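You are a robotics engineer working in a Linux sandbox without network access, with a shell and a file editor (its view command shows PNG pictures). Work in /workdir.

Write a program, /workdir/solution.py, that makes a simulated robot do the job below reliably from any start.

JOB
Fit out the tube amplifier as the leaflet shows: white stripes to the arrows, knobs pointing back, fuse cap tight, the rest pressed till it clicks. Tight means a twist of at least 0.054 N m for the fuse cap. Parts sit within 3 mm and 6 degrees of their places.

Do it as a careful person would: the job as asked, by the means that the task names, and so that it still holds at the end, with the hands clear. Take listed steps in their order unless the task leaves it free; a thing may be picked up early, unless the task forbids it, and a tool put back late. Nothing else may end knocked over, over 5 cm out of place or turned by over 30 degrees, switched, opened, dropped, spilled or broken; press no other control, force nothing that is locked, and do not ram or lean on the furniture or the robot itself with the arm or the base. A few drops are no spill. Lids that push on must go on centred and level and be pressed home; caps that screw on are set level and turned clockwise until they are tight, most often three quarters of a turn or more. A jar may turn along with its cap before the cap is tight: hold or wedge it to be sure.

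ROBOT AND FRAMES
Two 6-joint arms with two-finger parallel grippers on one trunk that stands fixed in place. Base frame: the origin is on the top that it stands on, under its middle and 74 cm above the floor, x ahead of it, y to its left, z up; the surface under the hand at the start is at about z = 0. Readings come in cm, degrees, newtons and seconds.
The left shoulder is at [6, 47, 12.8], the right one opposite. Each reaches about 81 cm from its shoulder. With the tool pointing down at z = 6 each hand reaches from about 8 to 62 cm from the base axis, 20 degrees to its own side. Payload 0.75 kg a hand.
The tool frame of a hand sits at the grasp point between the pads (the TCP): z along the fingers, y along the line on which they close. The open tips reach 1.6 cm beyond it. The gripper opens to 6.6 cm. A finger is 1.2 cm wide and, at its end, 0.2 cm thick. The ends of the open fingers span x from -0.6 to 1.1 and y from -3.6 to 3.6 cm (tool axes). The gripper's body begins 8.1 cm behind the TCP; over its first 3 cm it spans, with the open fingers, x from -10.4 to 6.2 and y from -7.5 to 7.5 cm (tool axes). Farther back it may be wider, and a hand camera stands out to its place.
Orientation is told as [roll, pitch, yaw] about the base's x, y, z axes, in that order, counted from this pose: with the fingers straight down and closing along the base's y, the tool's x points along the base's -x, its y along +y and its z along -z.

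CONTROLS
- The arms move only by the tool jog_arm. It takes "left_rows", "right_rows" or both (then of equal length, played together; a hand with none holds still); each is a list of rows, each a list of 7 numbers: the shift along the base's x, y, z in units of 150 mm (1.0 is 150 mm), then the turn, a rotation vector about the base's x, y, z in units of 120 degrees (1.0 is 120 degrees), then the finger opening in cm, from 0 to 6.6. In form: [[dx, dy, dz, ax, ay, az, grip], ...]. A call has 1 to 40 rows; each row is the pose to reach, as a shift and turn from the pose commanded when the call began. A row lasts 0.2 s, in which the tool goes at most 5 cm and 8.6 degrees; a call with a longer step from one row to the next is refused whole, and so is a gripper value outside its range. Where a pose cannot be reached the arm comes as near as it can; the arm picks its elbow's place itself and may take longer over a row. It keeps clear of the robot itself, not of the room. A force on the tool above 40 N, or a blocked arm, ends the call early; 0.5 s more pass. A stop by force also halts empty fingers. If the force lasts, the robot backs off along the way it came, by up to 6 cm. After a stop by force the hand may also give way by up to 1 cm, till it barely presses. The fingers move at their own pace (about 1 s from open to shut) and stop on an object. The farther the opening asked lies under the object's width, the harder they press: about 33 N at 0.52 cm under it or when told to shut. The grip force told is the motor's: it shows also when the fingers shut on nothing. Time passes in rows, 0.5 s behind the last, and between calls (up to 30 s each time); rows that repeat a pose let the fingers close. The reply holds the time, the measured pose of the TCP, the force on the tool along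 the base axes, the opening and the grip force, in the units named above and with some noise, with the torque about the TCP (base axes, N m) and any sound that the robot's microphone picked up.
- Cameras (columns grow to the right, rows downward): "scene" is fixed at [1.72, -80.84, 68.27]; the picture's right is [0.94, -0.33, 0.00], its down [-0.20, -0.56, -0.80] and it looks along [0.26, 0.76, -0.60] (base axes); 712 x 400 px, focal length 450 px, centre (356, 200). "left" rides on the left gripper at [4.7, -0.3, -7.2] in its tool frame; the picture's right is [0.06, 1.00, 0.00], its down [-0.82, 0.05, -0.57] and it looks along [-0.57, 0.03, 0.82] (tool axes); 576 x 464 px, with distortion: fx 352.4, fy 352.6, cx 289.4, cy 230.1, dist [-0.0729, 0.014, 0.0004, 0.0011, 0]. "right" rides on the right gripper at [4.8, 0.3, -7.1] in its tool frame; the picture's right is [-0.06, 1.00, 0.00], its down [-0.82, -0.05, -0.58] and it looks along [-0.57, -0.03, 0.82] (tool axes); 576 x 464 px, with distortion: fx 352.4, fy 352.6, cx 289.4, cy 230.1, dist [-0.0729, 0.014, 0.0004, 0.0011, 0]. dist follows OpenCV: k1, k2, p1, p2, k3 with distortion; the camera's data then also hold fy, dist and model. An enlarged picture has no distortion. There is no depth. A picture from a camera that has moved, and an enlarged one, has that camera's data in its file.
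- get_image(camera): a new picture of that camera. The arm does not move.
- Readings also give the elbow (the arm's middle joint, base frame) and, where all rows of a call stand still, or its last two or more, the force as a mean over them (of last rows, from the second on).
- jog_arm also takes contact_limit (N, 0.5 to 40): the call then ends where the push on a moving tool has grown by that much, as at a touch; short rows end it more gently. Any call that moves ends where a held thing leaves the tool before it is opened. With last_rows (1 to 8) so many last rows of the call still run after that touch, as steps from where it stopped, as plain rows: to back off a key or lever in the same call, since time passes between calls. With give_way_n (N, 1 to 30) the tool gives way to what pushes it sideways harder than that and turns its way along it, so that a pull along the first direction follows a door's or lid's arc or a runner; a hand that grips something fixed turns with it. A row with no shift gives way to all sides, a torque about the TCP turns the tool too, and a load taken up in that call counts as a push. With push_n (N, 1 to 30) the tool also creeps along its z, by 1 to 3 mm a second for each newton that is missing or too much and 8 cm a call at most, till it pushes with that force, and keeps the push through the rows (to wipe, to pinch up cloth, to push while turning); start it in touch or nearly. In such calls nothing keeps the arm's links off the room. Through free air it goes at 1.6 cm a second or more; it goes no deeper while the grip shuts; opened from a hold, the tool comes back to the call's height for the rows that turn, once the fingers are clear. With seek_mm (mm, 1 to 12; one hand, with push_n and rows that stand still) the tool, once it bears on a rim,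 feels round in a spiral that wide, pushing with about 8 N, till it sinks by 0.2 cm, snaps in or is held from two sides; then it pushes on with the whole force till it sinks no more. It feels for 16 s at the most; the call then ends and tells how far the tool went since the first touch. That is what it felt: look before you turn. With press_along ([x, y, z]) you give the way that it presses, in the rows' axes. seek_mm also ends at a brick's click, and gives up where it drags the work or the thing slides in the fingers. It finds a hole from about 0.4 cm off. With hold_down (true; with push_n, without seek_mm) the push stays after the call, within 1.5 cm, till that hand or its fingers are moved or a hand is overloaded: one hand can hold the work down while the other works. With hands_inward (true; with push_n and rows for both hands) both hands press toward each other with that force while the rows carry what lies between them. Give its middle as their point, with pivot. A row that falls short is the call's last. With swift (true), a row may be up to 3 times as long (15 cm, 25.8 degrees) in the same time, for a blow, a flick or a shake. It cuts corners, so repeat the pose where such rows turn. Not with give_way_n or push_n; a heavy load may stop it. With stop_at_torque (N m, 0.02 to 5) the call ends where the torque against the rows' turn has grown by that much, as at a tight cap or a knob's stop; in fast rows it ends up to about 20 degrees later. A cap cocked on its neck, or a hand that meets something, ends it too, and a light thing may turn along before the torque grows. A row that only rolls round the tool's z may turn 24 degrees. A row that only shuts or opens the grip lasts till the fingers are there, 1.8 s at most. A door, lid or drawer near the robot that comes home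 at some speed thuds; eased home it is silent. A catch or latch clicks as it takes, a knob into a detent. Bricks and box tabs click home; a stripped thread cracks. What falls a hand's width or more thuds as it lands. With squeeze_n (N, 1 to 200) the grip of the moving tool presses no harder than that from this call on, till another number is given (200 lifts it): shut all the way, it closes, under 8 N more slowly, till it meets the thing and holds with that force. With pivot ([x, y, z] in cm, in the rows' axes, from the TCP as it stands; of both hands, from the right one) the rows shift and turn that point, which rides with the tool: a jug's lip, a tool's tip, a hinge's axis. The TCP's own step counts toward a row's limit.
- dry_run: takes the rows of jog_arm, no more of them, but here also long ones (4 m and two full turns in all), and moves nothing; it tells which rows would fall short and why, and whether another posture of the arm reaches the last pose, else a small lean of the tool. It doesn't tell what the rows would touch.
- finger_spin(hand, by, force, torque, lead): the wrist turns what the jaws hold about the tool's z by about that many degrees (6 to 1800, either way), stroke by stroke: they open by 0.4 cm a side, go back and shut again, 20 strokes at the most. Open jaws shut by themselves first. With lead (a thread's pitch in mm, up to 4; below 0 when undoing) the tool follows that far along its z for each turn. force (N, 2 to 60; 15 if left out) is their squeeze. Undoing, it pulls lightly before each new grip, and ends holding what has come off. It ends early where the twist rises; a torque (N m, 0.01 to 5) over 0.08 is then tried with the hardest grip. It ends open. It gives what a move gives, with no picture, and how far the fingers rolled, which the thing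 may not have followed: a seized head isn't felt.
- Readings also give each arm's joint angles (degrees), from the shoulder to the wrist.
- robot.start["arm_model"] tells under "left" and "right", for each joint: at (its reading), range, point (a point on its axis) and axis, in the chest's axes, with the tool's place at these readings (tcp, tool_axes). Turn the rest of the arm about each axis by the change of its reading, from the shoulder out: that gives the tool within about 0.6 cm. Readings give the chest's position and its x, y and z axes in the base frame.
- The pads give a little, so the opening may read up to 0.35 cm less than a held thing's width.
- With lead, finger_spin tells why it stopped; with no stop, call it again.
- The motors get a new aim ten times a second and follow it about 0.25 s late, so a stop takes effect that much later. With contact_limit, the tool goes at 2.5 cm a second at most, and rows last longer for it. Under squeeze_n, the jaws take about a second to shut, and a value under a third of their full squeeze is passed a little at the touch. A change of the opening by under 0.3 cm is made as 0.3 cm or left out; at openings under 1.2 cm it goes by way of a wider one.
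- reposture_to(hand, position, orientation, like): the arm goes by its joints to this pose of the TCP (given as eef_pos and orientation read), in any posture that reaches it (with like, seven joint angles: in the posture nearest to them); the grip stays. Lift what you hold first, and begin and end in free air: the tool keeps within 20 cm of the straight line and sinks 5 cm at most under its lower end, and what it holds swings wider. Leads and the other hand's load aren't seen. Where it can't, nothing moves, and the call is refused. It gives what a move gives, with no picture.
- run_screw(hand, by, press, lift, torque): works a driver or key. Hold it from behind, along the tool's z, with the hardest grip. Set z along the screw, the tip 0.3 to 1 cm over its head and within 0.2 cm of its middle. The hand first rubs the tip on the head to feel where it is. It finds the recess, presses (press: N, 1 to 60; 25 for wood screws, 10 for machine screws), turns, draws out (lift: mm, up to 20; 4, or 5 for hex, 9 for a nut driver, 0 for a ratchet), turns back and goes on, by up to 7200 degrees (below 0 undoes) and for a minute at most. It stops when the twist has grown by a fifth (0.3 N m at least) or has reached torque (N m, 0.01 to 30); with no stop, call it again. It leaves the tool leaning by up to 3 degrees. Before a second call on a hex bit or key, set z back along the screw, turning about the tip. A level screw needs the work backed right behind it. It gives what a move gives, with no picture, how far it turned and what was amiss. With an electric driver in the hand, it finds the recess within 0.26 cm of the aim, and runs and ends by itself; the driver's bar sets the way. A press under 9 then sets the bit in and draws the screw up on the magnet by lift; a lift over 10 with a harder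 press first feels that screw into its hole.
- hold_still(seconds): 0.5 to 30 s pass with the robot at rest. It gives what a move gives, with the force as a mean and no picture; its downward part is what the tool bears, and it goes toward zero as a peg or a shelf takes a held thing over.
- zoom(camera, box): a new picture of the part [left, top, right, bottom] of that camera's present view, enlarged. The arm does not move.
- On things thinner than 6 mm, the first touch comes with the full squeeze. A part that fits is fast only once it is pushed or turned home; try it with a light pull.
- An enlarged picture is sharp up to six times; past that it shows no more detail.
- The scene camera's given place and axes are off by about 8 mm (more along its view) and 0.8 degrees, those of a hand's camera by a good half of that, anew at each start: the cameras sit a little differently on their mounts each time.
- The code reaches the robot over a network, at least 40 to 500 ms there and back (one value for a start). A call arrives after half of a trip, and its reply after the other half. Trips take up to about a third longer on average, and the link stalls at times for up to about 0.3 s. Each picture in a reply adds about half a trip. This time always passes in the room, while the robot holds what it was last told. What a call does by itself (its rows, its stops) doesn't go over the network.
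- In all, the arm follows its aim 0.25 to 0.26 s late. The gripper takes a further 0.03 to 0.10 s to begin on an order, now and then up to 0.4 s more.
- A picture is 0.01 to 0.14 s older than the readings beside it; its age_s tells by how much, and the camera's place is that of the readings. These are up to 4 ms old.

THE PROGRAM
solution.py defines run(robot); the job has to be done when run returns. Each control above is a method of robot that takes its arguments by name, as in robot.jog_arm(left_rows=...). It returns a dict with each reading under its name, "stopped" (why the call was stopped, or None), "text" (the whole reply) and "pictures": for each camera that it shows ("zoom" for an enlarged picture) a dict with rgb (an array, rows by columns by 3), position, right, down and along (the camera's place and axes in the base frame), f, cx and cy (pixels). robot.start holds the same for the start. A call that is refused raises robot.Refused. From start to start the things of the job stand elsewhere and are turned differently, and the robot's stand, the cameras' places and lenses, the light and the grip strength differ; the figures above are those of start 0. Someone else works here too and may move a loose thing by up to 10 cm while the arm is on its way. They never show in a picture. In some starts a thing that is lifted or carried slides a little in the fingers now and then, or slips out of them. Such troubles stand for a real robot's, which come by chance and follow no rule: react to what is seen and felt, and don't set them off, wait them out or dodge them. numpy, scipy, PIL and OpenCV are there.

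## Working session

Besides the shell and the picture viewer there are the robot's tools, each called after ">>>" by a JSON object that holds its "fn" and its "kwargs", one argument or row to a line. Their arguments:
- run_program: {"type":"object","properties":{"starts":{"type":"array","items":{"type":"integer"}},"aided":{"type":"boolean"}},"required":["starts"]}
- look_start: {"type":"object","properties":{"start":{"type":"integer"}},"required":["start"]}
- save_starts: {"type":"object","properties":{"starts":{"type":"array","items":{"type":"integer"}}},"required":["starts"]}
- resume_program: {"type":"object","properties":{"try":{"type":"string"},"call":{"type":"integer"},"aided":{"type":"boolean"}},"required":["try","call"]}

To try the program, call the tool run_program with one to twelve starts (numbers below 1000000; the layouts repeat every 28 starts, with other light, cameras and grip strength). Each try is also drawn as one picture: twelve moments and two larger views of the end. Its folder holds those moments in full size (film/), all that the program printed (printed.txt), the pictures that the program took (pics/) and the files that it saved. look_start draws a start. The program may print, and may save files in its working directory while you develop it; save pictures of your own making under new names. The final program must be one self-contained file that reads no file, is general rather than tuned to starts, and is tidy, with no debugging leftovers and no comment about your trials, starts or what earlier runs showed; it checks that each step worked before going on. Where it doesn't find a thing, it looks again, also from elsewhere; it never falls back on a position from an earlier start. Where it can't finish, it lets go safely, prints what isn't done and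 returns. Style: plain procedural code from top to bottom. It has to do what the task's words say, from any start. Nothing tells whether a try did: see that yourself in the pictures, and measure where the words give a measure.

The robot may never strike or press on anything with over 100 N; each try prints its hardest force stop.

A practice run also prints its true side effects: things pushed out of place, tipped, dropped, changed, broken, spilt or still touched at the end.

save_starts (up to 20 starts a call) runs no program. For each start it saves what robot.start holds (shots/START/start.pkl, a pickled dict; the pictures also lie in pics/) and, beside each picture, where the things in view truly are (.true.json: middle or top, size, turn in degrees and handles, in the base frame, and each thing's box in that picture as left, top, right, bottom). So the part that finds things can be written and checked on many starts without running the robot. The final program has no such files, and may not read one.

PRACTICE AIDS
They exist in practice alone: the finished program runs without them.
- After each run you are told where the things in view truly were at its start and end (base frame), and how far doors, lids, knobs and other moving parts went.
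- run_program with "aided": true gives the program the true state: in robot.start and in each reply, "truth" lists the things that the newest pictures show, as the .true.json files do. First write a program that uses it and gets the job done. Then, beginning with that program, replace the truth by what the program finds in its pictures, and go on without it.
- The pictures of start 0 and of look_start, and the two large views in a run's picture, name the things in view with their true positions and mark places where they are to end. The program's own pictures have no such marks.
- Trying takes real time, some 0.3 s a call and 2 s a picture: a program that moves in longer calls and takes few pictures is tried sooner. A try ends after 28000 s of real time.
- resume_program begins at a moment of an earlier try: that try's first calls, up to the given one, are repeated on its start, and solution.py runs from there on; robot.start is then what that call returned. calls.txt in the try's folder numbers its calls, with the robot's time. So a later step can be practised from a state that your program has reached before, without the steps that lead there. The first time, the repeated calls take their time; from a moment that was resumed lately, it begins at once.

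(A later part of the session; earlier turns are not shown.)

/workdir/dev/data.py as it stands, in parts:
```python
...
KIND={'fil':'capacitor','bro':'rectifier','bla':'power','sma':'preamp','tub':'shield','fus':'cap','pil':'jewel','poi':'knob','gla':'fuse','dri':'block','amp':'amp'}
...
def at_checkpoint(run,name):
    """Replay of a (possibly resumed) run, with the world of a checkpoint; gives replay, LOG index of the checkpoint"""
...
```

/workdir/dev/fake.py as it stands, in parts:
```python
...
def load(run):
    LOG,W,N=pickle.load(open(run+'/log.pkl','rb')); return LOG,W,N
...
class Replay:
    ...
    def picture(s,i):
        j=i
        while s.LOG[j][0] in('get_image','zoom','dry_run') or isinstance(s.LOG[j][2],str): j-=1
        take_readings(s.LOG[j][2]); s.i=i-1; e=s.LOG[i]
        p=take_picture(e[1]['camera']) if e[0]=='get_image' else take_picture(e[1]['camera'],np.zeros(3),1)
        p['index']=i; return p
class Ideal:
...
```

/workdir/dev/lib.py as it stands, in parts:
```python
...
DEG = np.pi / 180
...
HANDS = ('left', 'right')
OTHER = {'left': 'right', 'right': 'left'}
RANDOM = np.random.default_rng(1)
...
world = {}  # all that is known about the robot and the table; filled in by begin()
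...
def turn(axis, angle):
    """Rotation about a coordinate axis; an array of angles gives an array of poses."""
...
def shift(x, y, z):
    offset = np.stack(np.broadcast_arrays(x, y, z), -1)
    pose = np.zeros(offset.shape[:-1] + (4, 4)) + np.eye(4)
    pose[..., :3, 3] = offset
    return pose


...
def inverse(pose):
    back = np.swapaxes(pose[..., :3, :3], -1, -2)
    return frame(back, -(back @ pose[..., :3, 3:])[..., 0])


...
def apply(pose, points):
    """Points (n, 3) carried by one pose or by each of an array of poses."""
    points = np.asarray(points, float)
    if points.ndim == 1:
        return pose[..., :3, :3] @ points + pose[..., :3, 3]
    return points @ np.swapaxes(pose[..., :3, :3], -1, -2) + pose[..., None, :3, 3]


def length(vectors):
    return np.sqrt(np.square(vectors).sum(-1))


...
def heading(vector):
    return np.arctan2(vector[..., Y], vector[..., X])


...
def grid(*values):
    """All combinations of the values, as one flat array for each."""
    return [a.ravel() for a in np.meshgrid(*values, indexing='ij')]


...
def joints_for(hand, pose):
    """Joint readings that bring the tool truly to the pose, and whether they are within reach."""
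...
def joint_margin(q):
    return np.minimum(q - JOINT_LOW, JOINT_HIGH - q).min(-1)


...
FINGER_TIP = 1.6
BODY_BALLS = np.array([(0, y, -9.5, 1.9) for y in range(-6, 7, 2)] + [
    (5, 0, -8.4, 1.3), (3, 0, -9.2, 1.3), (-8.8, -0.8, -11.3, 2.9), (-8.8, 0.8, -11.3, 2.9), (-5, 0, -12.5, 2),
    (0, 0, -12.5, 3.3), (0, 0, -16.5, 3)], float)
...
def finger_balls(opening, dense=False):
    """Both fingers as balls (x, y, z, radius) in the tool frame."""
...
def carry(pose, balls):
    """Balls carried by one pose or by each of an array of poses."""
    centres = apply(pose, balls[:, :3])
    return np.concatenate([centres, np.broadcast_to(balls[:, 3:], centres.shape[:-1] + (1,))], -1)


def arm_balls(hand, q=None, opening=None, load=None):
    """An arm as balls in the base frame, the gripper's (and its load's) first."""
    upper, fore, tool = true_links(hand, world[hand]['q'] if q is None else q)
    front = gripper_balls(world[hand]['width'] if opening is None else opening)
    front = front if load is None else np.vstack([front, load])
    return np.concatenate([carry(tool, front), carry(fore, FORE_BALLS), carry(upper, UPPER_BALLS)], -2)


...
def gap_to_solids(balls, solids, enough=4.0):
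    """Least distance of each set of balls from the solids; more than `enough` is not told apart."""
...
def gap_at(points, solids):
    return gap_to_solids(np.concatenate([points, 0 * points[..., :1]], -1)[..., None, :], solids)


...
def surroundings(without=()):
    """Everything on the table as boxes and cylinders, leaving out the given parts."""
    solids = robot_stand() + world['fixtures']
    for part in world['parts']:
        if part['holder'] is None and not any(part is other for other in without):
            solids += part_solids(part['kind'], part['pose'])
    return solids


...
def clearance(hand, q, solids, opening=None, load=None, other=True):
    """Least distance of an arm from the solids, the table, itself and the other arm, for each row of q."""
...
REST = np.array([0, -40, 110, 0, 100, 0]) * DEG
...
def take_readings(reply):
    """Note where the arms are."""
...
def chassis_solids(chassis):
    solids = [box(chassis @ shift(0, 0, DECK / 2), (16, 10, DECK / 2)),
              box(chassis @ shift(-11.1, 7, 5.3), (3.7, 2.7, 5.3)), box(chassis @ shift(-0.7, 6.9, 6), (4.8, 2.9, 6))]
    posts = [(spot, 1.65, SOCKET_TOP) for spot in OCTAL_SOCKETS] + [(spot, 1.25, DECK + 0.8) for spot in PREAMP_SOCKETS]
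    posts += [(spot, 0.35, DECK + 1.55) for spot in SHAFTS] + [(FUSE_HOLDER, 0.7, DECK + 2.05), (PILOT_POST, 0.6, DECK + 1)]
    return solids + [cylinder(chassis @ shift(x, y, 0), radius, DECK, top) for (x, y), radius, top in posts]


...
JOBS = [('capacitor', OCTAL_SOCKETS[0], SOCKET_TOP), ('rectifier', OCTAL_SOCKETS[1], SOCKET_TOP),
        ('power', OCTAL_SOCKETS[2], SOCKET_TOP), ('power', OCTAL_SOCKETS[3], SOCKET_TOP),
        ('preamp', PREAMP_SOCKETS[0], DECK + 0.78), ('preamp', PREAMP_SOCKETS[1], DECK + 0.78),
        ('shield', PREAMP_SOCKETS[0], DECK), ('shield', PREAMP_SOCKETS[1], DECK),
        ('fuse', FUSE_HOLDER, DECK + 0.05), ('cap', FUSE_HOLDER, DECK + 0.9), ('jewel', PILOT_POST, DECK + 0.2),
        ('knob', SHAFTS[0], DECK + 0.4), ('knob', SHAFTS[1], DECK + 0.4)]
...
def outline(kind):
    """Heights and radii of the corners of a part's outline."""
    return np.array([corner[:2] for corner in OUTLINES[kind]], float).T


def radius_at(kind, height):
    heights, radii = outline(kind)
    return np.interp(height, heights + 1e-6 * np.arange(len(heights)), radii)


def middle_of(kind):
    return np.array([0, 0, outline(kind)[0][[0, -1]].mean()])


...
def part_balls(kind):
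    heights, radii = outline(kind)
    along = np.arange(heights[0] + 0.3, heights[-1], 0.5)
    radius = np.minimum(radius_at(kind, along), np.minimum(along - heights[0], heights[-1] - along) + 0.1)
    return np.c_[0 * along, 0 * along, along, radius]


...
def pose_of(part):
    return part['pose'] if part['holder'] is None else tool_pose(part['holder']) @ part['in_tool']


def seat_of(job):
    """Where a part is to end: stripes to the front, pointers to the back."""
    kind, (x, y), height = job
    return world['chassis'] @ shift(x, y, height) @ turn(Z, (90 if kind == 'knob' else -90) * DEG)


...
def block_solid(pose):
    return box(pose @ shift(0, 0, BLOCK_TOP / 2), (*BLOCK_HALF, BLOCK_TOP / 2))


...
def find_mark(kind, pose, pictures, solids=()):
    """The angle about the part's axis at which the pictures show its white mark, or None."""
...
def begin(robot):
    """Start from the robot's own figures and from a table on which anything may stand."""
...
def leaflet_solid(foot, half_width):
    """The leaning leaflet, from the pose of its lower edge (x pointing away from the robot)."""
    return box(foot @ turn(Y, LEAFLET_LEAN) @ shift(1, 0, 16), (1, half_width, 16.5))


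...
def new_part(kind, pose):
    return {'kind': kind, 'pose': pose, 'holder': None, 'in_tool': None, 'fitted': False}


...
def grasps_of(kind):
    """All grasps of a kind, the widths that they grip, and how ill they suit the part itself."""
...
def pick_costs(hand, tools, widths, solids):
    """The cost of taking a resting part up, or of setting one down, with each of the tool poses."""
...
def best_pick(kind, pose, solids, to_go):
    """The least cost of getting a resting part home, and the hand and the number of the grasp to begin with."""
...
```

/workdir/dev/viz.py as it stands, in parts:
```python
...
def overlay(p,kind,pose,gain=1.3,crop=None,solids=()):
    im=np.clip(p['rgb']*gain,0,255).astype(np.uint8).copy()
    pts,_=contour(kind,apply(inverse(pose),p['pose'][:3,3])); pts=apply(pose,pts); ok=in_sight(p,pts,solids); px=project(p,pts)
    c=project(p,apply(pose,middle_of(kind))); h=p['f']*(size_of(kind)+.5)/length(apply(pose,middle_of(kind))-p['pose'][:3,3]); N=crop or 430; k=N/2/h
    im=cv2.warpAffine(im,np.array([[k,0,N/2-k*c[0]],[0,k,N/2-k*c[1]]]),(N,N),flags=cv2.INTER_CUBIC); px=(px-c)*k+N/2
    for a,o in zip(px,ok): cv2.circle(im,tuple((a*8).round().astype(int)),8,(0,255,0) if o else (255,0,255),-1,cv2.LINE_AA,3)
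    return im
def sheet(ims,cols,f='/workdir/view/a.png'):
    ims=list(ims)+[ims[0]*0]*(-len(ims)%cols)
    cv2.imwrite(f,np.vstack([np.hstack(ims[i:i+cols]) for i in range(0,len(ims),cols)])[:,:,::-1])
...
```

>>> {"fn": "run_program", "kwargs": {
  "starts": [0,2],
  "aided": true
}}

```text
start 0: the program ran to its end; ended at 1511 s after 658 calls; force stops 0; side effects: amp shield1 is still touched; picture: runs/032_start0/film.png
truly, at the start (base frame, cm): amplifier chassis middle [26.2, -7.9, 5.9], turned -90.0 degrees; filter capacitor middle [3.2, 14.8, 1.8], turned 171.0 degrees; brown-based rectifier tube middle [29.6, 37.3, 2.1], turned -75.0 degrees; black-based power tube middle [44.5, 12.7, 1.6], turned 1.0 degrees; black-based power tube middle [43.8, -3.6, 1.6], turned -173.0 degrees; small preamp tube middle [23.8, 42.3, 1.0], turned 7.0 degrees; small preamp tube middle [42.8, 29.4, 1.0], turned 47.0 degrees; tube shield middle [27.4, -33.0, 1.4], turned 84.0 degrees; tube shield middle [37.3, -44.6, 1.4], turned -74.0 degrees; fuse cap middle [18.7, -37.1, 1.4], turned 50.0 degrees; pilot lamp jewel middle [4.3, -12.3, 0.9], turned 55.0 degrees; pointer knob middle [41.9, -19.4, 1.0], turned 128.0 degrees; pointer knob middle [17.4, -30.4, 1.0], turned -108.0 degrees; drilled tube block middle [29.0, 24.5, 1.0], turned -90.0 degrees; amplifier leaflet middle [59.9, -2.6, 13.3], turned -89.0 degrees
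truly, at the end (base frame, cm): amplifier chassis middle [26.2, -7.9, 5.9], turned -90.0 degrees; filter capacitor middle [32.8, -18.0, 9.5], turned -91.0 degrees; brown-based rectifier tube middle [25.9, -20.7, 11.3], turned -90.0 degrees; black-based power tube middle [25.9, -13.9, 10.1], turned -88.0 degrees; black-based power tube middle [26.0, -7.5, 10.1], turned -91.0 degrees; small preamp tube middle [26.0, -1.1, 8.1], turned 179.0 degrees; small preamp tube middle [26.0, 4.9, 8.1], turned 150.0 degrees; tube shield middle [27.4, -33.0, 1.4], turned 84.0 degrees; tube shield middle [25.8, 4.7, 10.3], turned -180.0 degrees; fuse cap middle [18.7, -37.1, 1.4], turned 50.0 degrees; pilot lamp jewel middle [4.3, -12.3, 0.9], turned 55.0 degrees; pointer knob middle [41.9, -19.4, 1.0], turned 128.0 degrees; pointer knob middle [17.4, -30.4, 1.0], turned -108.0 degrees; drilled tube block middle [29.0, 24.5, 1.0], turned -90.0 degrees; amplifier leaflet middle [59.9, -2.6, 13.3], turned -89.0 degrees
 hand out of reach, approached as far as the arm can: row 1 (row 1: the arm would meet the other arm; short by 0.7 cm and 0.0 degrees)
  [655 jog_arm] None right hand out of reach, approached as far as the arm can: row 1 (row 1: the arm would meet the other arm; short by 0.7 cm and 0.0 degrees)
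  [656 jog_arm] None right hand out of reach, approached as far as the arm can: row 1 (row 1: the arm would meet the other arm; short by 0.7 cm and 0.0 degrees)
  [657 jog_arm] None right hand out of reach, approached as far as the arm can: row 1 (row 1: the arm would meet the other arm; short by 0.7 cm and 0.0 degrees)
   5.25:0 4.45:1 3.59:0(0.10) 3.39:0(0.11) 3.29:1 3.26:1 3.24:0 3.22:0 3.20:1 3.17:1 3.14:1 3.12:0 3.10:1 3.08:2 3.07:0 3.05:0 3.03:1 3.05:-1 3.03:0 3.02:1 3.00:1 2.97:1 2.95:0 2.94:0 2.93:0 2.92:0 2.91:-0(0.10) 2.90:1(0.10) 2.89:0(0.11) 2.87:1(0.11) 2.87:0(0.11) 2.86:0(0.12) 2.84:-0(0.11) 2.83:1(0.11) 2.82:-0(0.11) 2.13:1(0.21) 2.13:-0(0.20) 2.13:0(0.21) 2.13:0(0.22) 2.13:0(0.22) 2.13:-0(0.22) 2.13:-0(0.22) 2.13:-0(0.22) 2.13:-1(0.22) 2.13:-1(0.23) 
REFUSED jog_arm row 1 steps farther than a row can; nothing moved
Traceback (most recent call last):
  File "solution.py", line 2049, in run
    try: _main(Proxy(robot))
         ~~~~~^^^^^^^^^^^^^^
  File "solution.py", line 2011, in run
    do_job(job)
    ~~~~~~^^^^^
  File "solution.py", line 1982, in do_job
    {'fuse': drop_in, 'cap': screw_on}.get(job[0], press_home)(part, seat)
    ~~~~~~~~~~~~~~~~~~~~~~~~~~~~~~~~~~~~~~~~~~~~~~~~~~~~~~~~~~^^^^^^^^^^^^
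  File "solution.py", line 1934, in press_home
    push_in(part, seat, 29)
    ~~~~~~~^^^^^^^^^^^^^^^^
  File "solution.py", line 1892, in push_in
    ease_off(part['holder'])
    ~~~~~~~~^^^^^^^^^^^^^^^^
  File "solution.py", line 1865, in ease_off
    jog(hand, [world[hand]['q']] * 2 * REST_ROWS)
    ~~~^^^^^^^^^^^^^^^^^^^^^^^^^^^^^^^^^^^^^^^^^^
  File "solution.py", line 360, in jog
    reply = take_readings(world['robot'].jog_arm(**{hand + '_rows': rows.tolist()}, **options))
                          ~~~~~~~~~~~~~~~~~~~~~~^^^^^^^^^^^^^^^^^^^^^^^^^^^^^^^^^^^^^^^^^^^^^^
  File "solution.py", line 2033, in call
    try: r=getattr(s._r,name)(**kw)
           ~~~~~~~~~~~~~~~~~~^^^^^^
Refused: row 1 steps farther than a row can; nothing moved

calls 659 cpu 86

start 2: the program ran to its end; ended at 1490 s after 645 calls; force stops 0; side effects: none; picture: runs/032_start2/film.png
truly, at the start (base frame, cm): amplifier chassis middle [31.6, -7.5, 5.9], turned -89.0 degrees; filter capacitor middle [41.4, 33.8, 1.8], turned 91.0 degrees; brown-based rectifier tube middle [54.6, 21.2, 2.1], turned 45.0 degrees; black-based power tube middle [17.6, 32.6, 1.6], turned -124.0 degrees; black-based power tube middle [48.2, -12.2, 1.6], turned -100.0 degrees; small preamp tube middle [21.5, 18.5, 1.0], turned -104.0 degrees; small preamp tube middle [21.1, 13.0, 1.0], turned 53.0 degrees; tube shield middle [35.6, -41.0, 1.4], turned 148.0 degrees; tube shield middle [52.4, -39.1, 1.4], turned -158.0 degrees; fuse cap middle [29.6, -30.8, 1.4], turned 71.0 degrees; pilot lamp jewel middle [40.5, -26.7, 0.9], turned -72.0 degrees; pointer knob middle [48.7, -19.5, 1.0], turned -33.0 degrees; drilled tube block middle [33.0, 18.6, 1.0], turned -86.0 degrees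; amplifier leaflet middle [66.0, -12.0, 13.3], turned -86.0 degrees
truly, at the end (base frame, cm): amplifier chassis middle [31.6, -7.5, 5.9], turned -89.0 degrees; glass fuse middle [25.5, 18.0, 2.0], turned -86.0 degrees; filter capacitor middle [38.6, -17.4, 9.5], turned -90.0 degrees; brown-based rectifier tube middle [31.5, -20.3, 11.3], turned -90.0 degrees; black-based power tube middle [31.4, -13.5, 10.1], turned -94.0 degrees; small preamp tube middle [21.5, 18.5, 1.0], turned -104.0 degrees; small preamp tube middle [31.2, 5.3, 8.1], turned 90.0 degrees; tube shield middle [35.6, -41.0, 1.4], turned 148.0 degrees; tube shield middle [52.4, -39.1, 1.4], turned -158.0 degrees; fuse cap middle [29.6, -30.8, 1.4], turned 71.0 degrees; pilot lamp jewel middle [40.5, -26.7, 0.9], turned -72.0 degrees; pointer knob middle [46.2, -27.5, 1.0], turned -29.0 degrees; pointer knob middle [16.6, -36.1, 1.0], turned -75.0 degrees; drilled tube block middle [33.0, 18.6, 1.0], turned -86.0 degrees
10 0.22:14 0.21:16 0.21:16 0.11:19 CLICK
  stands 0.75 [ 0.38  0.06 -0.   -0.03 -0.    0.13] [ 0.    0.14 -0.03] t0 y-90
checkpoint job2 call 263
== 2 power
  rest fit 0.67 [ 0.13  0.06 -0.01] t91 y-100
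  pick right 1/90/90 4.0
  relook 0.74 [ 0.02  0.09 -0.  ]
  held 0.62 None [-1.4  -0.04 -0.17 -0.02  0.01  0.16] [ 0.08  0.05 -0.03] t36 y-146
  pass left 6.4/-15/135 3.1 [ 40. -13.  17.]
  relook 0.7 [ 0.12 -0.03  0.06]
  hover left 0.3 [-68.  45.  34.   7.  85. -24.]
  held 0.69 -6.3 [-0.11  0.48 -0.39 -0.08 -0.01 -0.12] [ 0.11  0.11 -0.07] t1 y-97
checkpoint hover2 call 331
   1.52:0(0.25) 1.19:2 0.78:0 
     dab [-0. -0.] [0.04 0.04 0.78]
  [347 jog_arm] None heard: snap
   0.78:0 0.61:1 0.29:0 0.38:-0(0.10) 0.21:-0(0.12) 0.23:6 0.22:6 0.20:10 0.20:9 0.19:14 0.07:18(0.12) CLICK
  stands 0.72 [ 0.14 -0.35 -1.17  0.01 -0.05  0.16] [ 0.12  0.16 -0.11] t0 y-89
checkpoint job3 call 360
== 3 power
  rest fit 0.67 [0.32 0.17 0.06] t91 y-124
  pick left 1/105/105 4.2
  relook 0.77 [ 0.02  0.05 -0.05]
  held 0.63 None [ 1.63  0.21 -0.3  -0.14  0.15 -0.09] [0.22 0.06 0.04] t24 y125
  pass right 6.4/0/255 2.9 [35.  1. 17.]
  relook 0.74 [-0.04 -0.03 -0.1 ]
  hover right 0.2 [ 53.  13.  85.  -0.  81. -22.]
  held 0.65 None [ 0.71 -0.65 -0.1   0.23  0.36 -0.25] [-0.07  0.24 -0.07] t3 y-96
checkpoint hover3 call 428
   1.58:-1(0.18) 1.26:0(0.14) 0.88:1(0.13) 
     dab [-0. -0.] [-0.1  -0.09  0.88]
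  [442 jog_arm] None heard: snap
   0.88:1 0.37:-0 0.27:6 0.24:12 0.20:11 0.21:13 0.19:17 0.17:24 0.11:28(0.14) CLICK
  stands 0.76 [-0.06  0.38 -4.58 -0.02  0.01  0.14] [-0.01  0.09 -0.09] t0 y-94
checkpoint job4 call 458
== 4 preamp
  rest fit 0.74 [0.15 0.11 0.02] t90 y53
  pick left 1.6/-75/0 4.5
  relook 0.76 [-0.04  0.01  0.02]
  hover left 3.1 [ -42.   18.  126. -116.   51.  146.]
  held 0.71 None [-0.23 -0.06  0.07 -0.06  0.03 -0.04] [ 0.19  0.08 -0.04] t1 y90
checkpoint hover4 call 492
   0.96:-2 0.84:2 0.62:1 0.34:1 0.17:2 
     dab [-0. -0.] [ 0.02 -0.05  0.17]
  [505 jog_arm] None heard: snap
   0.17:2 0.16:6 0.16:8 0.16:10 0.14:16 0.14:20 0.13:22 0.01:26 CLICK
  stands 0.73 [-0.14 -0.55  0.    0.01  0.    0.03] [ 0.13  0.1  -0.  ] t0 y90
checkpoint job5 call 519
== 5 preamp
  rest fit 0.7 [0.17 0.18 0.02] t90 y-104
preamp: there is no way to take the preamp
== 5 preamp
preamp: the leaflet or the block is not to be seen
== 5 preamp
preamp: the leaflet or the block is not to be seen
== 5 preamp
preamp: the leaflet or the block is not to be seen
calls 646 cpu 90
```

```bash
cd /workdir; grep -v "out of reach" runs/032_start0/printed.txt | cut -c1-230 | head -95; grep -c "out of reach" runs/032_start0/printed.txt; head -32 runs/032_start2/printed.txt | cut -c1-230
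```

```text
calibrated on 25 pictures to 0.32 px
checkpoint job0 call 81
== 0 capacitor
  rest fit 0.85 [0.25 0.22 0.08] t90 y171
  pick left 4.6/90/90 4.1
  relook 0.86 [-0.01 -0.01  0.02]
  held 0.82 3.0 [ 0.17  0.05  0.07  0.01  0.1  -0.03] [ 0.08  0.04 -0.02] t40 y141
  pass right 5.8/0/180 3.3 [33. -5. 17.]
  relook 0.85 [-0.02  0.08 -0.04]
  hover right 0.2 [48.  9. 93. -3. 78. 46.]
  held 0.85 -5.0 [-0.99  1.22  0.25  0.13 -0.1  -0.14] [ 0.04  0.05 -0.05] t2 y-96
checkpoint hover0 call 141
   1.59:-1 1.30:1(0.19) 1.05:6(0.15) 0.98:7 0.78:8 
     dab [-0. -0.] [-0.02 -0.14  0.78]
  [153 jog_arm] None heard: snap
   0.78:8 0.64:13 0.58:17 0.53:21 0.47:24 0.44:25 0.07:25 CLICK
  stands 0.85 [ 0.6  -0.66  0.   -0.01 -0.02  0.12] [-0.06  0.05 -0.02] t1 y-91
checkpoint job1 call 168
== 1 rectifier
  rest fit 0.72 [ 0.32 -0.1  -0.02] t84 y-75
  pick left 5.7/90/105 3.6
  relook 0.74 [ 0.03 -0.06 -0.05]
  held 0.68 0.9 [ 0.09  0.12 -0.2   0.09  0.18  0.06] [ 0.04 -0.03 -0.1 ] t32 y60
  pass right 9.2/0/15 3.0 [33. -1. 17.]
  relook 0.76 [ 0.02 -0.   -0.05]
  hover right 0.2 [  54.   -5.  103.   -3.   82. -143.]
  held 0.68 -0.5 [-0.8  -0.4  -1.17  0.42 -0.33  0.08] [-0.18  0.36 -0.07] t1 y-92
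checkpoint hover1 call 229
   1.63:-1(0.14) 1.38:0(0.11) 1.05:-0 0.56:2 
     dab [-0. -0.] [-0.08 -0.04  0.56]
  [241 jog_arm] None heard: snap
   0.56:2 0.26:2 0.24:10(0.22) 0.23:10 0.23:12 0.13:15(0.16) CLICK
  stands 0.73 [ 0.19 -0.24  0.    0.01  0.02  0.11] [ 0.01  0.1  -0.01] t0 y-90
checkpoint job2 call 255
== 2 power
  rest fit 0.69 [ 0.02 -0.09 -0.03] t91 y-173
  pick right 1/105/105 4.0
  relook 0.76 [-0.05 -0.   -0.09]
  held 0.65 None [-1.17  0.34  0.42  0.07 -0.18  0.41] [ 0.01  0.3  -0.15] t38 y-156
  pass left 6.4/15/345 3.0 [42.  2. 17.]
  relook 0.72 [0.12 0.02 0.05]
  hover left 0.3 [-75.  45.  34.  13.  91. 123.]
  held 0.71 -2.9 [ 0.22  2.89 -0.25 -0.27  0.17 -0.07] [ 0.02 -0.15 -0.04] t2 y-95
checkpoint hover2 call 324
power: the power is held up over its seat
== 2 power
  hover left 0.4 [-76.  45.  34.  16.  92. 119.]
  held 0.71 -0.4 [ 0.02  0.1   0.26 -0.05 -0.07  0.  ] [ 0.05 -0.01 -0.01] t0 y-91
checkpoint hover2 call 344
   1.60:1 1.04:-0 0.98:0 0.97:1 0.79:1 
     dab [-0. -0.] [-0.02 -0.01  0.79]
  [356 jog_arm] None heard: snap
   0.79:1 0.75:0 0.22:2 0.20:8 0.21:4 0.20:11 0.09:14 CLICK
  stands 0.72 [ 0.03 -0.03 -1.93  0.    0.01  0.15] [ 0.1   0.09 -0.1 ] t0 y-91
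checkpoint job3 call 370
== 3 power
  rest fit 0.7 [ 0.12 -0.06 -0.07] t91 y1
  pick left 1/-90/270 3.7
  relook 0.72 [-0.12 -0.    0.  ]
  held 0.7 None [ 1.36  0.85  0.48 -0.01  0.    0.03] [ 0.19  0.06 -0.03] t46 y141
  pass right 6.4/0/255 2.9 [31.  4. 16.]
  relook 0.78 [-0.02  0.04 -0.01]
  hover right 0.2 [ 60.   6.  95.  -3.  79. -17.]
  held 0.63 -9.0 [-1.75  0.72  0.32 -0.27 -0.41 -0.12] [ 0.24  0.3  -0.07] t1 y-96
checkpoint hover3 call 435
   1.59:0(0.11) 1.42:0 1.14:2 0.79:1 
     dab [-0. -0.] [-0.02 -0.03  0.79]
  [446 jog_arm] None heard: snap
   0.79:1 0.23:2 0.21:9 0.19:11 0.11:9 CLICK
  stands 0.76 [ 0.   -0.16  2.9   0.02  0.02  0.15] [-0.01  0.08 -0.1 ] t0 y-88
checkpoint job4 call 462
== 4 preamp
  rest fit 0.75 [ 0.21 -0.19 -0.02] t90 y47
  pick left 3.4/-45/0 2.9
  relook 0.71 [-0.05 -0.19  0.05]
  hover left 1.1 [-79.   7. 114.  56.  39. -86.]
  held 0.77 None [-0.58 -0.39  0.05 -0.14  0.08 -0.  ] [ 0.22  0.03 -0.09] t0 y149
checkpoint hover4 call 494
   0.91:0(0.25) 0.68:1(0.19) 0.34:0 0.20:4 
     dab [-0. -0.] [0.03 0.02 0.2 ]
  [505 jog_arm] None heard: snap
   0.20:4 0.19:7 0.18:10 0.18:14 0.08:16 CLICK
  stands 0.75 [ 0.   -0.61  0.    0.01  0.05  0.08] [ 0.11  0.05 -0.06] t0 y150
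checkpoint job5 call 523
== 5 preamp
  rest fit 0.76 [ 0.37  0.03 -0.11] t90 y7
  pick left 2.5/-45/0 2.7
  relook 0.74 [ 0.01 -0.03  0.06]
  hover left 1.2 [-84.  30.  80.  47.  70. -99.]
  held 0.77 None [ 0.03 -0.13  0.12  0.01 -0.   -0.11] [ 0.15  0.09 -0.02] t1 y179
checkpoint hover5 call 553
   0.78:-1 0.69:1 0.48:2 0.22:-0 
     dab [-0. -0.] [-0.02  0.01  0.22]
  [565 jog_arm] None heard: snap
   0.22:-0 0.13:6 0.13:6 0.10:10 0.08:14 -0.01:19 CLICK
42
calibrated on 23 pictures to 0.44 px
checkpoint job0 call 82
== 0 capacitor
  rest fit 0.8 [0.19 0.05 0.05] t90 y91
  pick left 2/-90/285 3.8
  relook 0.81 [-0.03 -0.04 -0.01]
  held 0.81 1.5 [ 0.89 -0.23  0.2  -0.05 -0.02  0.06] [ 0.21  0.13 -0.09] t18 y45
  pass right 5.8/0/195 3.0 [19.  9. 17.]
  relook 0.9 [ 0.03  0.04 -0.03]
  hover right 0.2 [43. 17. 81. -0. 81. 28.]
  held 0.71 2.1 [-0.76 -2.   -0.07  0.3   0.02  0.18] [ 0.07  0.11 -0.14] t1 y-89
checkpoint hover0 call 145
   1.64:0(0.16) 1.48:-0 1.26:4 1.23:7 1.17:5 0.98:7 0.77:10 
     dab [-0. -0.] [0.08 0.1  0.77]
  [161 jog_arm] None heard: snap
   0.77:10 0.69:11 0.63:18 0.60:18 0.60:20 0.33:21 0.20:24 CLICK
  stands 0.84 [ 0.08  2.34 -4.13 -0.01 -0.06  0.14] [ 0.01  0.15 -0.04] t3 y-90
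checkpoint job1 call 174
== 1 rectifier
  rest fit 0.69 [0.16 0.01 0.07] t84 y45
  pick left 5.7/-90/285 3.7
  relook 0.75 [-0.05  0.03 -0.01]
  held 0.71 -2.4 [ 0.08 -0.33 -0.17 -0.08 -0.08  0.14] [ 0.33  0.15 -0.03] t40 y38
  pass right 9.2/0/15 3.0 [24.  3. 14.]
  relook 0.74 [-0.08 -0.08 -0.03]
  hover right 0.2 [  47.    3.   94.   -0.   83. -148.]
  held 0.67 6.5 [-0.12  0.12 -0.42  0.27  0.21 -0.09] [-0.22 -0.06 -0.03] t1 y-84
checkpoint hover1 call 235
   1.66:0(0.16) 1.42:-1 1.18:1(0.15) 1.00:1(0.13) 0.62:0 
     dab [-0. -0.] [0.03 0.01 0.62]
  [249 jog_arm] None heard: snap
   0.62:0 0.26:5 0.24:10 0.22:14 0.21:16 0.21:16 0.11:19 CLICK
```

```bash
cd /workdir && grep "out of reach" runs/032_start0/printed.txt | cut -c1-170 | awk 'NR<8 || NR%12==0'; grep -c "out of reach" runs/032_start2/printed.txt; cat > dev/t40.py <<'E'
from data import *
def gaps(h):
    w=world[h]['width']; b=arm_balls(h); n=len(finger_balls(w)); names=['finger']*n+['body%d'%i for i in range(len(BODY_BALLS))]+['fore%d'%i for i in range(7)]+['upper%d'%i for i in range(5)]
    o=arm_balls(OTHER[h]); d=length(b[:,None,:3]-o[:,:3])-b[:,None,3]-o[:,3]; out=[]
    for a,c in ((slice(0,n),slice(0,n)),(slice(n,-12),slice(n,-12)),(slice(0,-12),slice(-12,None)),(slice(-12,None),slice(0,-12)),(slice(-12,None),slice(-12,None))):
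        dd=d[a,c]; i,j=np.unravel_index(dd.argmin(),dd.shape); out.append(f'{dd.min():.1f} {names[a][i]}-{names[c][j]}')
    return out
r,i=at_checkpoint('032_start0','job0'); last=-9
for i,e in enumerate(r.LOG):
    if isinstance(e[2],dict) and "other arm" in e[2].get('text',''):
        if i>last+8 or i==657: take_readings(e[2]); print(i,gaps('left'))
        last=i
r,i=at_checkpoint('032_start2','job5')
part=[p for p in world['parts'] if p['kind']=='preamp' and not p['fitted']][0]; print(part['pose'])
G,W,M=grasps_of('preamp'); so=surroundings([part]); T=part['pose']@G
print([(p['kind'],p['pose'][:3,3].round(1)) for p in world['parts'] if length(p['pose'][:3,3]-part['pose'][:3,3])<14])
for h in HANDS:
    c=pick_costs(h,T,W,so); print(h,c.min(),(c+M).min())
part=[p for p in r.W['parts'] if p['kind']=='preamp' and not p['fitted']]; print([p['pose'] for p in part])
E
cd dev && OMP_NUM_THREADS=1 python3 t40.py
```

```text
  [615 jog_arm] None right hand out of reach, approached as far as the arm can: row 1 (row 1: the arm would meet the other arm; short by 0.8 cm and 0.0 degrees)
  [616 jog_arm] None right hand out of reach, approached as far as the arm can: row 1 (row 1: the arm would meet the other arm; short by 0.6 cm and 0.0 degrees)
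  [617 jog_arm] None right hand out of reach, approached as far as the arm can: row 1 (row 1: the arm would meet the other arm; short by 1.0 cm and 1.0 degrees)
  [618 jog_arm] None right hand out of reach, approached as far as the arm can: row 1 (row 1: the arm would meet the other arm; short by 0.9 cm and 0.0 degrees)
  [619 jog_arm] None right hand out of reach, approached as far as the arm can: row 1 (row 1: the arm would meet the other arm; short by 0.8 cm and 0.0 degrees)
  [620 jog_arm] None right hand out of reach, approached as far as the arm can: row 1 (row 1: the arm would meet the other arm; short by 0.7 cm and 0.0 degrees)
  [621 jog_arm] None right hand out of reach, approached as far as the arm can: row 1 (row 1: the arm would meet the other arm; short by 0.9 cm and 0.0 degrees)
  [626 jog_arm] None right hand out of reach, approached as far as the arm can: row 1 (row 1: the arm would meet the other arm; short by 0.8 cm and 0.0 degrees)
  [638 jog_arm] None right hand out of reach, approached as far as the arm can: row 1 (row 1: the arm would meet the other arm; short by 0.9 cm and 1.0 degrees)
  [651 jog_arm] None right hand out of reach, approached as far as the arm can: row 1 (row 1: the arm would meet the other arm; short by 0.7 cm and 0.0 degrees)
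0
615 ['6.9 finger-finger', '7.0 body0-body13', '-0.1 finger-fore0', '15.3 fore0-body13', '11.7 fore0-fore0']
657 ['7.2 finger-finger', '7.5 body0-body13', '-0.7 finger-fore0', '16.0 fore0-body13', '12.2 fore0-fore0']
[[ 0.   -0.98  0.22 20.43]
 [ 0.    0.22  0.98 16.62]
 [-1.    0.    0.    1.04]
 [ 0.    0.    0.    1.  ]]
[('preamp', array([20.4, 16.6,  1. ])), ('fuse', array([24.9, 18.1,  0.4]))]
left 1000.0 1000.0
right 1000.0 1000.0
[array([[-0.  ,  0.97, -0.23, 21.3 ],
       [-0.01, -0.23, -0.97, 20.57],
       [-1.  , -0.  ,  0.01,  0.96],
       [ 0.  ,  0.  ,  0.  ,  1.  ]])]
```

```bash
cd /workdir && cat > dev/truthworld.py <<'E'
from data import *
import json,glob
def things(n):
    T=[]
    for m in (n,n+28):
        for f in glob.glob(f'/workdir/shots/{m}/pics/*.true.json'):
            for t in json.load(open(f))['things']:
                if not any(t['name']==u['name'] and length(np.subtract(t['centre'],u['centre']))<1 for u in T): T.append(t)
    return T
def setup(n):
    begin(Ideal(n)); T=things(n)
    for h in HANDS: world[h]['q']=REST.copy()
    for t in T:
        x,y,z=t['centre']; P=shift(x,y,0)@turn(Z,t['yaw']*DEG)
        if 'chassis' in t['name']: world['chassis']=P@shift(.1,-.3,0)
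        elif 'leaf' in t['name']: world['leaflet']=P@turn(Z,np.pi/2)@shift(-9.9,0,0)
        elif 'block' in t['name']: world['block']=P@turn(Z,np.pi/2)
        else:
            k=KIND[t['name'][:3]]
            if k=='fuse': continue
            if t['tilt']<20: pose=shift(x,y,z)@shift(*-middle_of(k))
            else: pose=shift(x,y,z)@turn(Z,t['yaw']*DEG)@turn(Y,t['tilt']*DEG)@shift(*-middle_of(k))@turn(Z,RANDOM.uniform(0,6.3))
            world['parts'].append(new_part(k,pose))
    if 'block' not in world: world['block']=shift(100,100,0)
    ends=world['block']@shift([-7.6,7.6],0,.4); world['parts'].append(new_part('fuse',ends[length(ends[:,:3,3]).argmin()]))
    world['fixtures']=chassis_solids(world['chassis'])+[leaflet_solid(world['leaflet'],22),block_solid(world['block'])]
E
cat > dev/t41.py <<'E'
from truthworld import *
r,i=at_checkpoint('032_start2','job5'); print(world['leaflet'][:3,3],heading(world['leaflet'][:3,0])/DEG,world['block'][:3,3],heading(world['block'][:3,0])/DEG,world['chassis'][:3,3])
setup(2); print(world['leaflet'][:3,3],heading(world['leaflet'][:3,0])/DEG,world['block'][:3,3],heading(world['block'][:3,0])/DEG,world['chassis'][:3,3])
for n in range(28):
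    setup(n); out=[]; any_={h:0 for h in HANDS}
    for job in JOBS:
        k=job[0]; L=[p for p in world['parts'] if p['kind']==k and not p['fitted']]
        if not L: out.append(k[:3]+'?'); continue
        c=[best_pick(k,p['pose'],surroundings([p]),any_)[0] for p in L]; p=L[int(np.argmin(c))]
        if min(c)>2.5: out.append(f"{k}:{min(c):.1f}@{apply(p['pose'],middle_of(k)).round()}")
        p.update(fitted=True,pose=seat_of(job))
    print(n,' '.join(out),flush=True)
E
cd dev && time OMP_NUM_THREADS=1 python3 t41.py
```

```text
[ 55.83 -12.64   0.  ] 4.161292765284509 [32.48 18.59  0.  ] 3.896433671152001 [30.84 -7.37  0.  ]
[ 56.12 -12.69   0.  ] 3.999999999999993 [33.  18.6  0. ] 3.999999999999993 [31.3  -7.61  0.  ]
0 
1 rectifier:1000.2@[37. -6.  2.]
2 preamp:1000.1@[22. 18.  1.]
3 
4 shield:1000.2@[  9. -33.   1.]
5 
6 
7 
8 
9 
10 preamp:3.1@[45. 10.  1.] preamp:1000.2@[50.  6.  1.]
11 
12 preamp:2.5@[18. 21.  1.] jew?
13 preamp:3.3@[6. 8. 1.]
14 preamp:1000.1@[22. 11.  1.] cap?
15 preamp:2.9@[38. 28.  1.] preamp:1000.1@[41.  8.  1.]
16 preamp:1000.2@[14.  5.  1.]
17 
18 preamp:1000.1@[39. 16.  1.]
19 preamp:2.6@[46. 24.  1.]
20 
21 cap?
22 
23 power:2.6@[48.  2.  2.]
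24 preamp:1000.2@[26. 21.  1.]
25 preamp:1000.0@[19. 39.  1.]
26 
27 
real	0m18.447s
user	0m18.334s
sys	0m0.084s
```

```bash
cd /workdir && cat > dev/t42.py <<'E'
from truthworld import *
from viz import sheet
ims=[]
for n,k,at in ((1,'rectifier',(37,-6)),(2,'preamp',(22,18)),(4,'shield',(9,-33)),(10,'preamp',(50,6)),(14,'preamp',(22,11)),(15,'preamp',(41,8)),(16,'preamp',(14,5)),(18,'preamp',(39,16)),(24,'preamp',(26,21)),(25,'preamp',(19,39))):
    setup(n)
    p=min([p for p in world['parts'] if p['kind']==k],key=lambda p:length(apply(p['pose'],middle_of(k))[:2]-at))
    for job in JOBS:
        if job[0]==k: break
        L=[q for q in world['parts'] if q['kind']==job[0] and not q['fitted']]
        if L: L[0].update(fitted=True,pose=seat_of(job))
    c=apply(p['pose'],middle_of(k)); S=12; N=300
    v,u=np.mgrid[:N,:N]; P=np.c_[c[0]-(v.ravel()-N/2)/S,c[1]-(u.ravel()-N/2)/S,np.zeros(N*N)]
    H=np.zeros(N*N); so=surroundings([p])
    for z in (.5,1,1.5,2.5,4,8,14): H[gap_at(P+(0,0,z),so)<0]=z
    im=np.repeat(np.where(H>0,200-H*12,255).astype(np.uint8).reshape(N,N,1),3,2).copy()
    for b in carry(p['pose'],part_balls(k)): cv2.circle(im,(int(N/2-(b[1]-c[1])*S),int(N/2-(b[0]-c[0])*S)),int(b[3]*S),(255,0,0),-1)
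    g=gap_to_solids(carry(p['pose'],part_balls(k)),so)
    cv2.putText(im,f'{n} {k} gap {g:.1f}',(5,18),0,.55,(0,0,255),1); ims.append(np.pad(im,((1,1),(1,1),(0,0))))
sheet(ims,5)
E
cd dev && rm -f ../view/a.png && OMP_NUM_THREADS=1 python3 t42.py
```

```text
(no output)
```

View /workdir/view/a.png

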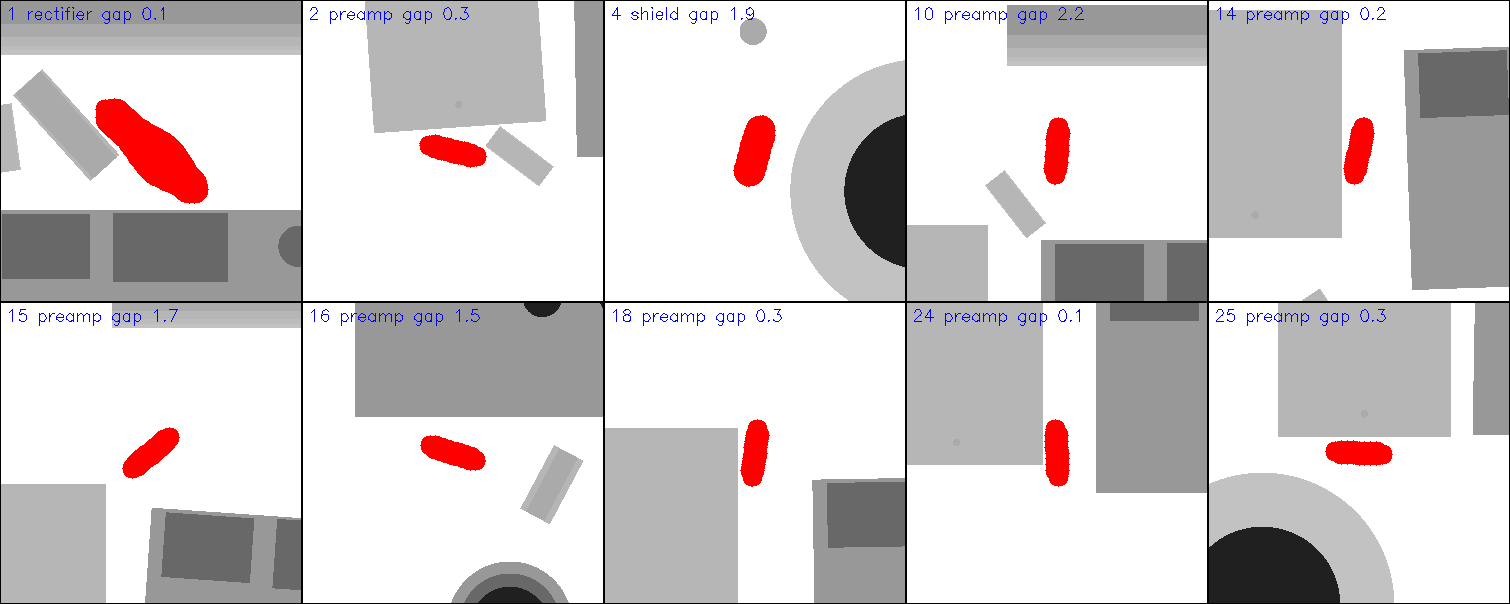

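```bash
cd /workdir && cat > dev/t43.py <<'E'
from truthworld import *
CASES=((1,'rectifier',(37,-6)),(2,'preamp',(22,18)),(4,'shield',(9,-33)),(10,'preamp',(50,6)),(14,'preamp',(22,11)),(15,'preamp',(41,8)),(16,'preamp',(14,5)),(18,'preamp',(39,16)),(24,'preamp',(26,21)),(25,'preamp',(19,39)))
def case(n,k,at):
    setup(n)
    p=min([p for p in world['parts'] if p['kind']==k],key=lambda p:length(apply(p['pose'],middle_of(k))[:2]-at))
    for job in JOBS:
        if job[0]==k: break
        L=[q for q in world['parts'] if q['kind']==job[0] and not q['fitted']]
        if L: L[0].update(fitted=True,pose=seat_of(job))
    return p
def best(tools,widths,so,spare):
    out=(-9,None)
    back=-tools[:,:3,2]
    for h in HANDS:
        g=np.full(len(tools),9.)
        for mv in (0*back,2*back,5*back,np.array([0,0,3.])+0*back):
            q,ok=joints_for(h,shift(*mv.T)@tools); g[~ok|(joint_margin(q)<2*DEG)]=-9
            for w in np.unique(widths):
                s=np.flatnonzero((g>-.3)&(widths==w))
                if len(s): g[s]=np.minimum(g[s],clearance(h,q[s],so,w+spare,other=False))
        if g.max()>out[0]: out=(g.max(),h[0],g.argmax())
    return out
if __name__=='__main__':
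  for n,k,at in CASES:
    p=case(n,k,at); so=surroundings([p]); s=f'{n} {k}:'; H,R=outline(k)
    hs={'preamp':(.4,1,2,3,3.7),'shield':(.4,1.5,3,4.5,5.6),'rectifier':(.5,1.1,1.8,5.7,8.6,9.2)}[k]
    for name,spare,bey,yaws in (('F1',.5,.3,(0,)),('F3',.5,.3,(-25,25))):
        h,t,a,y=grid(hs,np.arange(-165,181,15)*DEG,np.arange(0,360,10)*DEG,np.array(yaws)*DEG)
        T=p['pose']@turn(Z,a)@shift(0,0,h)@turn(Y,np.pi+t)@turn(Z,y)@shift(0,0,bey-FINGER_TIP); W=(2*radius_at(k,h)/np.cos(y)+1.3*np.abs(np.tan(y))).round(2)
        ok=(np.abs(T[:,2,1])<.6)&(T[:,2,2]<-.2); r=best(T[ok],W[ok],so,spare)
        s+=f'  {name} {r[0]:.2f}'+(f' {r[1]} h{h[ok][r[2]]} roll{np.arcsin(T[ok][r[2],2,1])/DEG:.0f} lean{np.arccos(-T[ok][r[2],2,2])/DEG:.0f}' if r[1] else '')
    if k!='rectifier':
        a,f,ro=grid(np.arange(0,360,10)*DEG,(0,np.pi),np.array([-10,0,10])*DEG)
        T=p['pose']@shift(*middle_of(k))@turn(Z,a)@turn(X,np.pi/2)@turn(Z,f)@turn(X,ro)@shift(0,0,.3-FINGER_TIP); ok=T[:,2,2]<-.2
        r=best(T[ok],np.full(ok.sum(),6.6),so,0); s+=f'  F2 {r[0]:.2f}'
    print(s,flush=True)
E
cd dev && time OMP_NUM_THREADS=1 python3 t43.py
```

```text
1 rectifier:  F1 1.12 r h5.7 roll17 lean18  F3 0.89 l h5.7 roll-12 lean36
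2 preamp:  F1 0.36 l h3.0 roll9 lean17  F3 0.17 l h3.7 roll14 lean17  F2 0.15
4 shield:  F1 0.68 r h1.5 roll5 lean45  F3 0.82 r h1.5 roll2 lean33  F2 0.93
10 preamp:  F1 0.44 l h1.0 roll-2 lean2  F3 0.63 l h1.0 roll-2 lean2  F2 0.61
14 preamp:  F1 -0.30 l h0.4 roll-9 lean31  F3 -0.48 l h0.4 roll-11 lean30  F2 0.09
15 preamp:  F1 0.60 l h0.4 roll-4 lean4  F3 0.57 l h1.0 roll-4 lean4  F2 0.38
16 preamp:  F1 0.53 r h0.4 roll-6 lean6  F3 0.50 l h0.4 roll-1 lean16  F2 0.58
18 preamp:  F1 0.10 l h3.7 roll20 lean25  F3 -0.23 l h3.7 roll-24 lean25  F2 0.32
24 preamp:  F1 0.20 l h0.4 roll1 lean60  F3 0.14 l h0.4 roll-11 lean24  F2 0.28
25 preamp:  F1 -0.22 l h0.4 roll27 lean51  F3 -0.46 l h0.4 roll28 lean34  F2 0.02
real	0m1.825s
user	0m1.797s
sys	0m0.028s
```

```bash
cd /workdir && cat > dev/t44.py <<'E'
from viz import *
r,i=at_checkpoint('032_start2','hover3')
part=[p for p in world['parts'] if p['holder']][0]; I=[j for j in r.F if j<=i][-3:]
P=[r.picture(j) for j in I]; pose=pose_of(part)
for p in P: print((heading(apply(inverse(pose),p['pose'][:3,3]))/DEG).round(), apply(inverse(pose),p['pose'][:3,3]))
print(find_mark('power',pose,P,surroundings()))
sheet([overlay(p,'power',pose,solids=surroundings()) for p in P],3)
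E
cd dev && rm -f ../view/a.png && OMP_NUM_THREADS=1 python3 t44.py; grep -h '"drilled' -r ../shots/2/pics/*scene.true.json | python3 -c "
import sys,json
for t in json.loads(sys.stdin.read())['things']:
    if 'block' in t['name']: print(t)"
```

```text
-59.0 [  9.06 -15.35  10.52]
-120.0 [-12.29 -21.55  12.37]
70.0 [ 1.75  4.8  14.64]
-0.13885108779981975
{'name': 'drilled tube block', 'centre': [33.0, 18.6, 1.0], 'size': [14.4, 19.0, 2.0], 'yaw': -86.0, 'tilt': 0, 'foot_top_z': [0.0, 2.0], 'box': [250, 174, 328, 220]}
```

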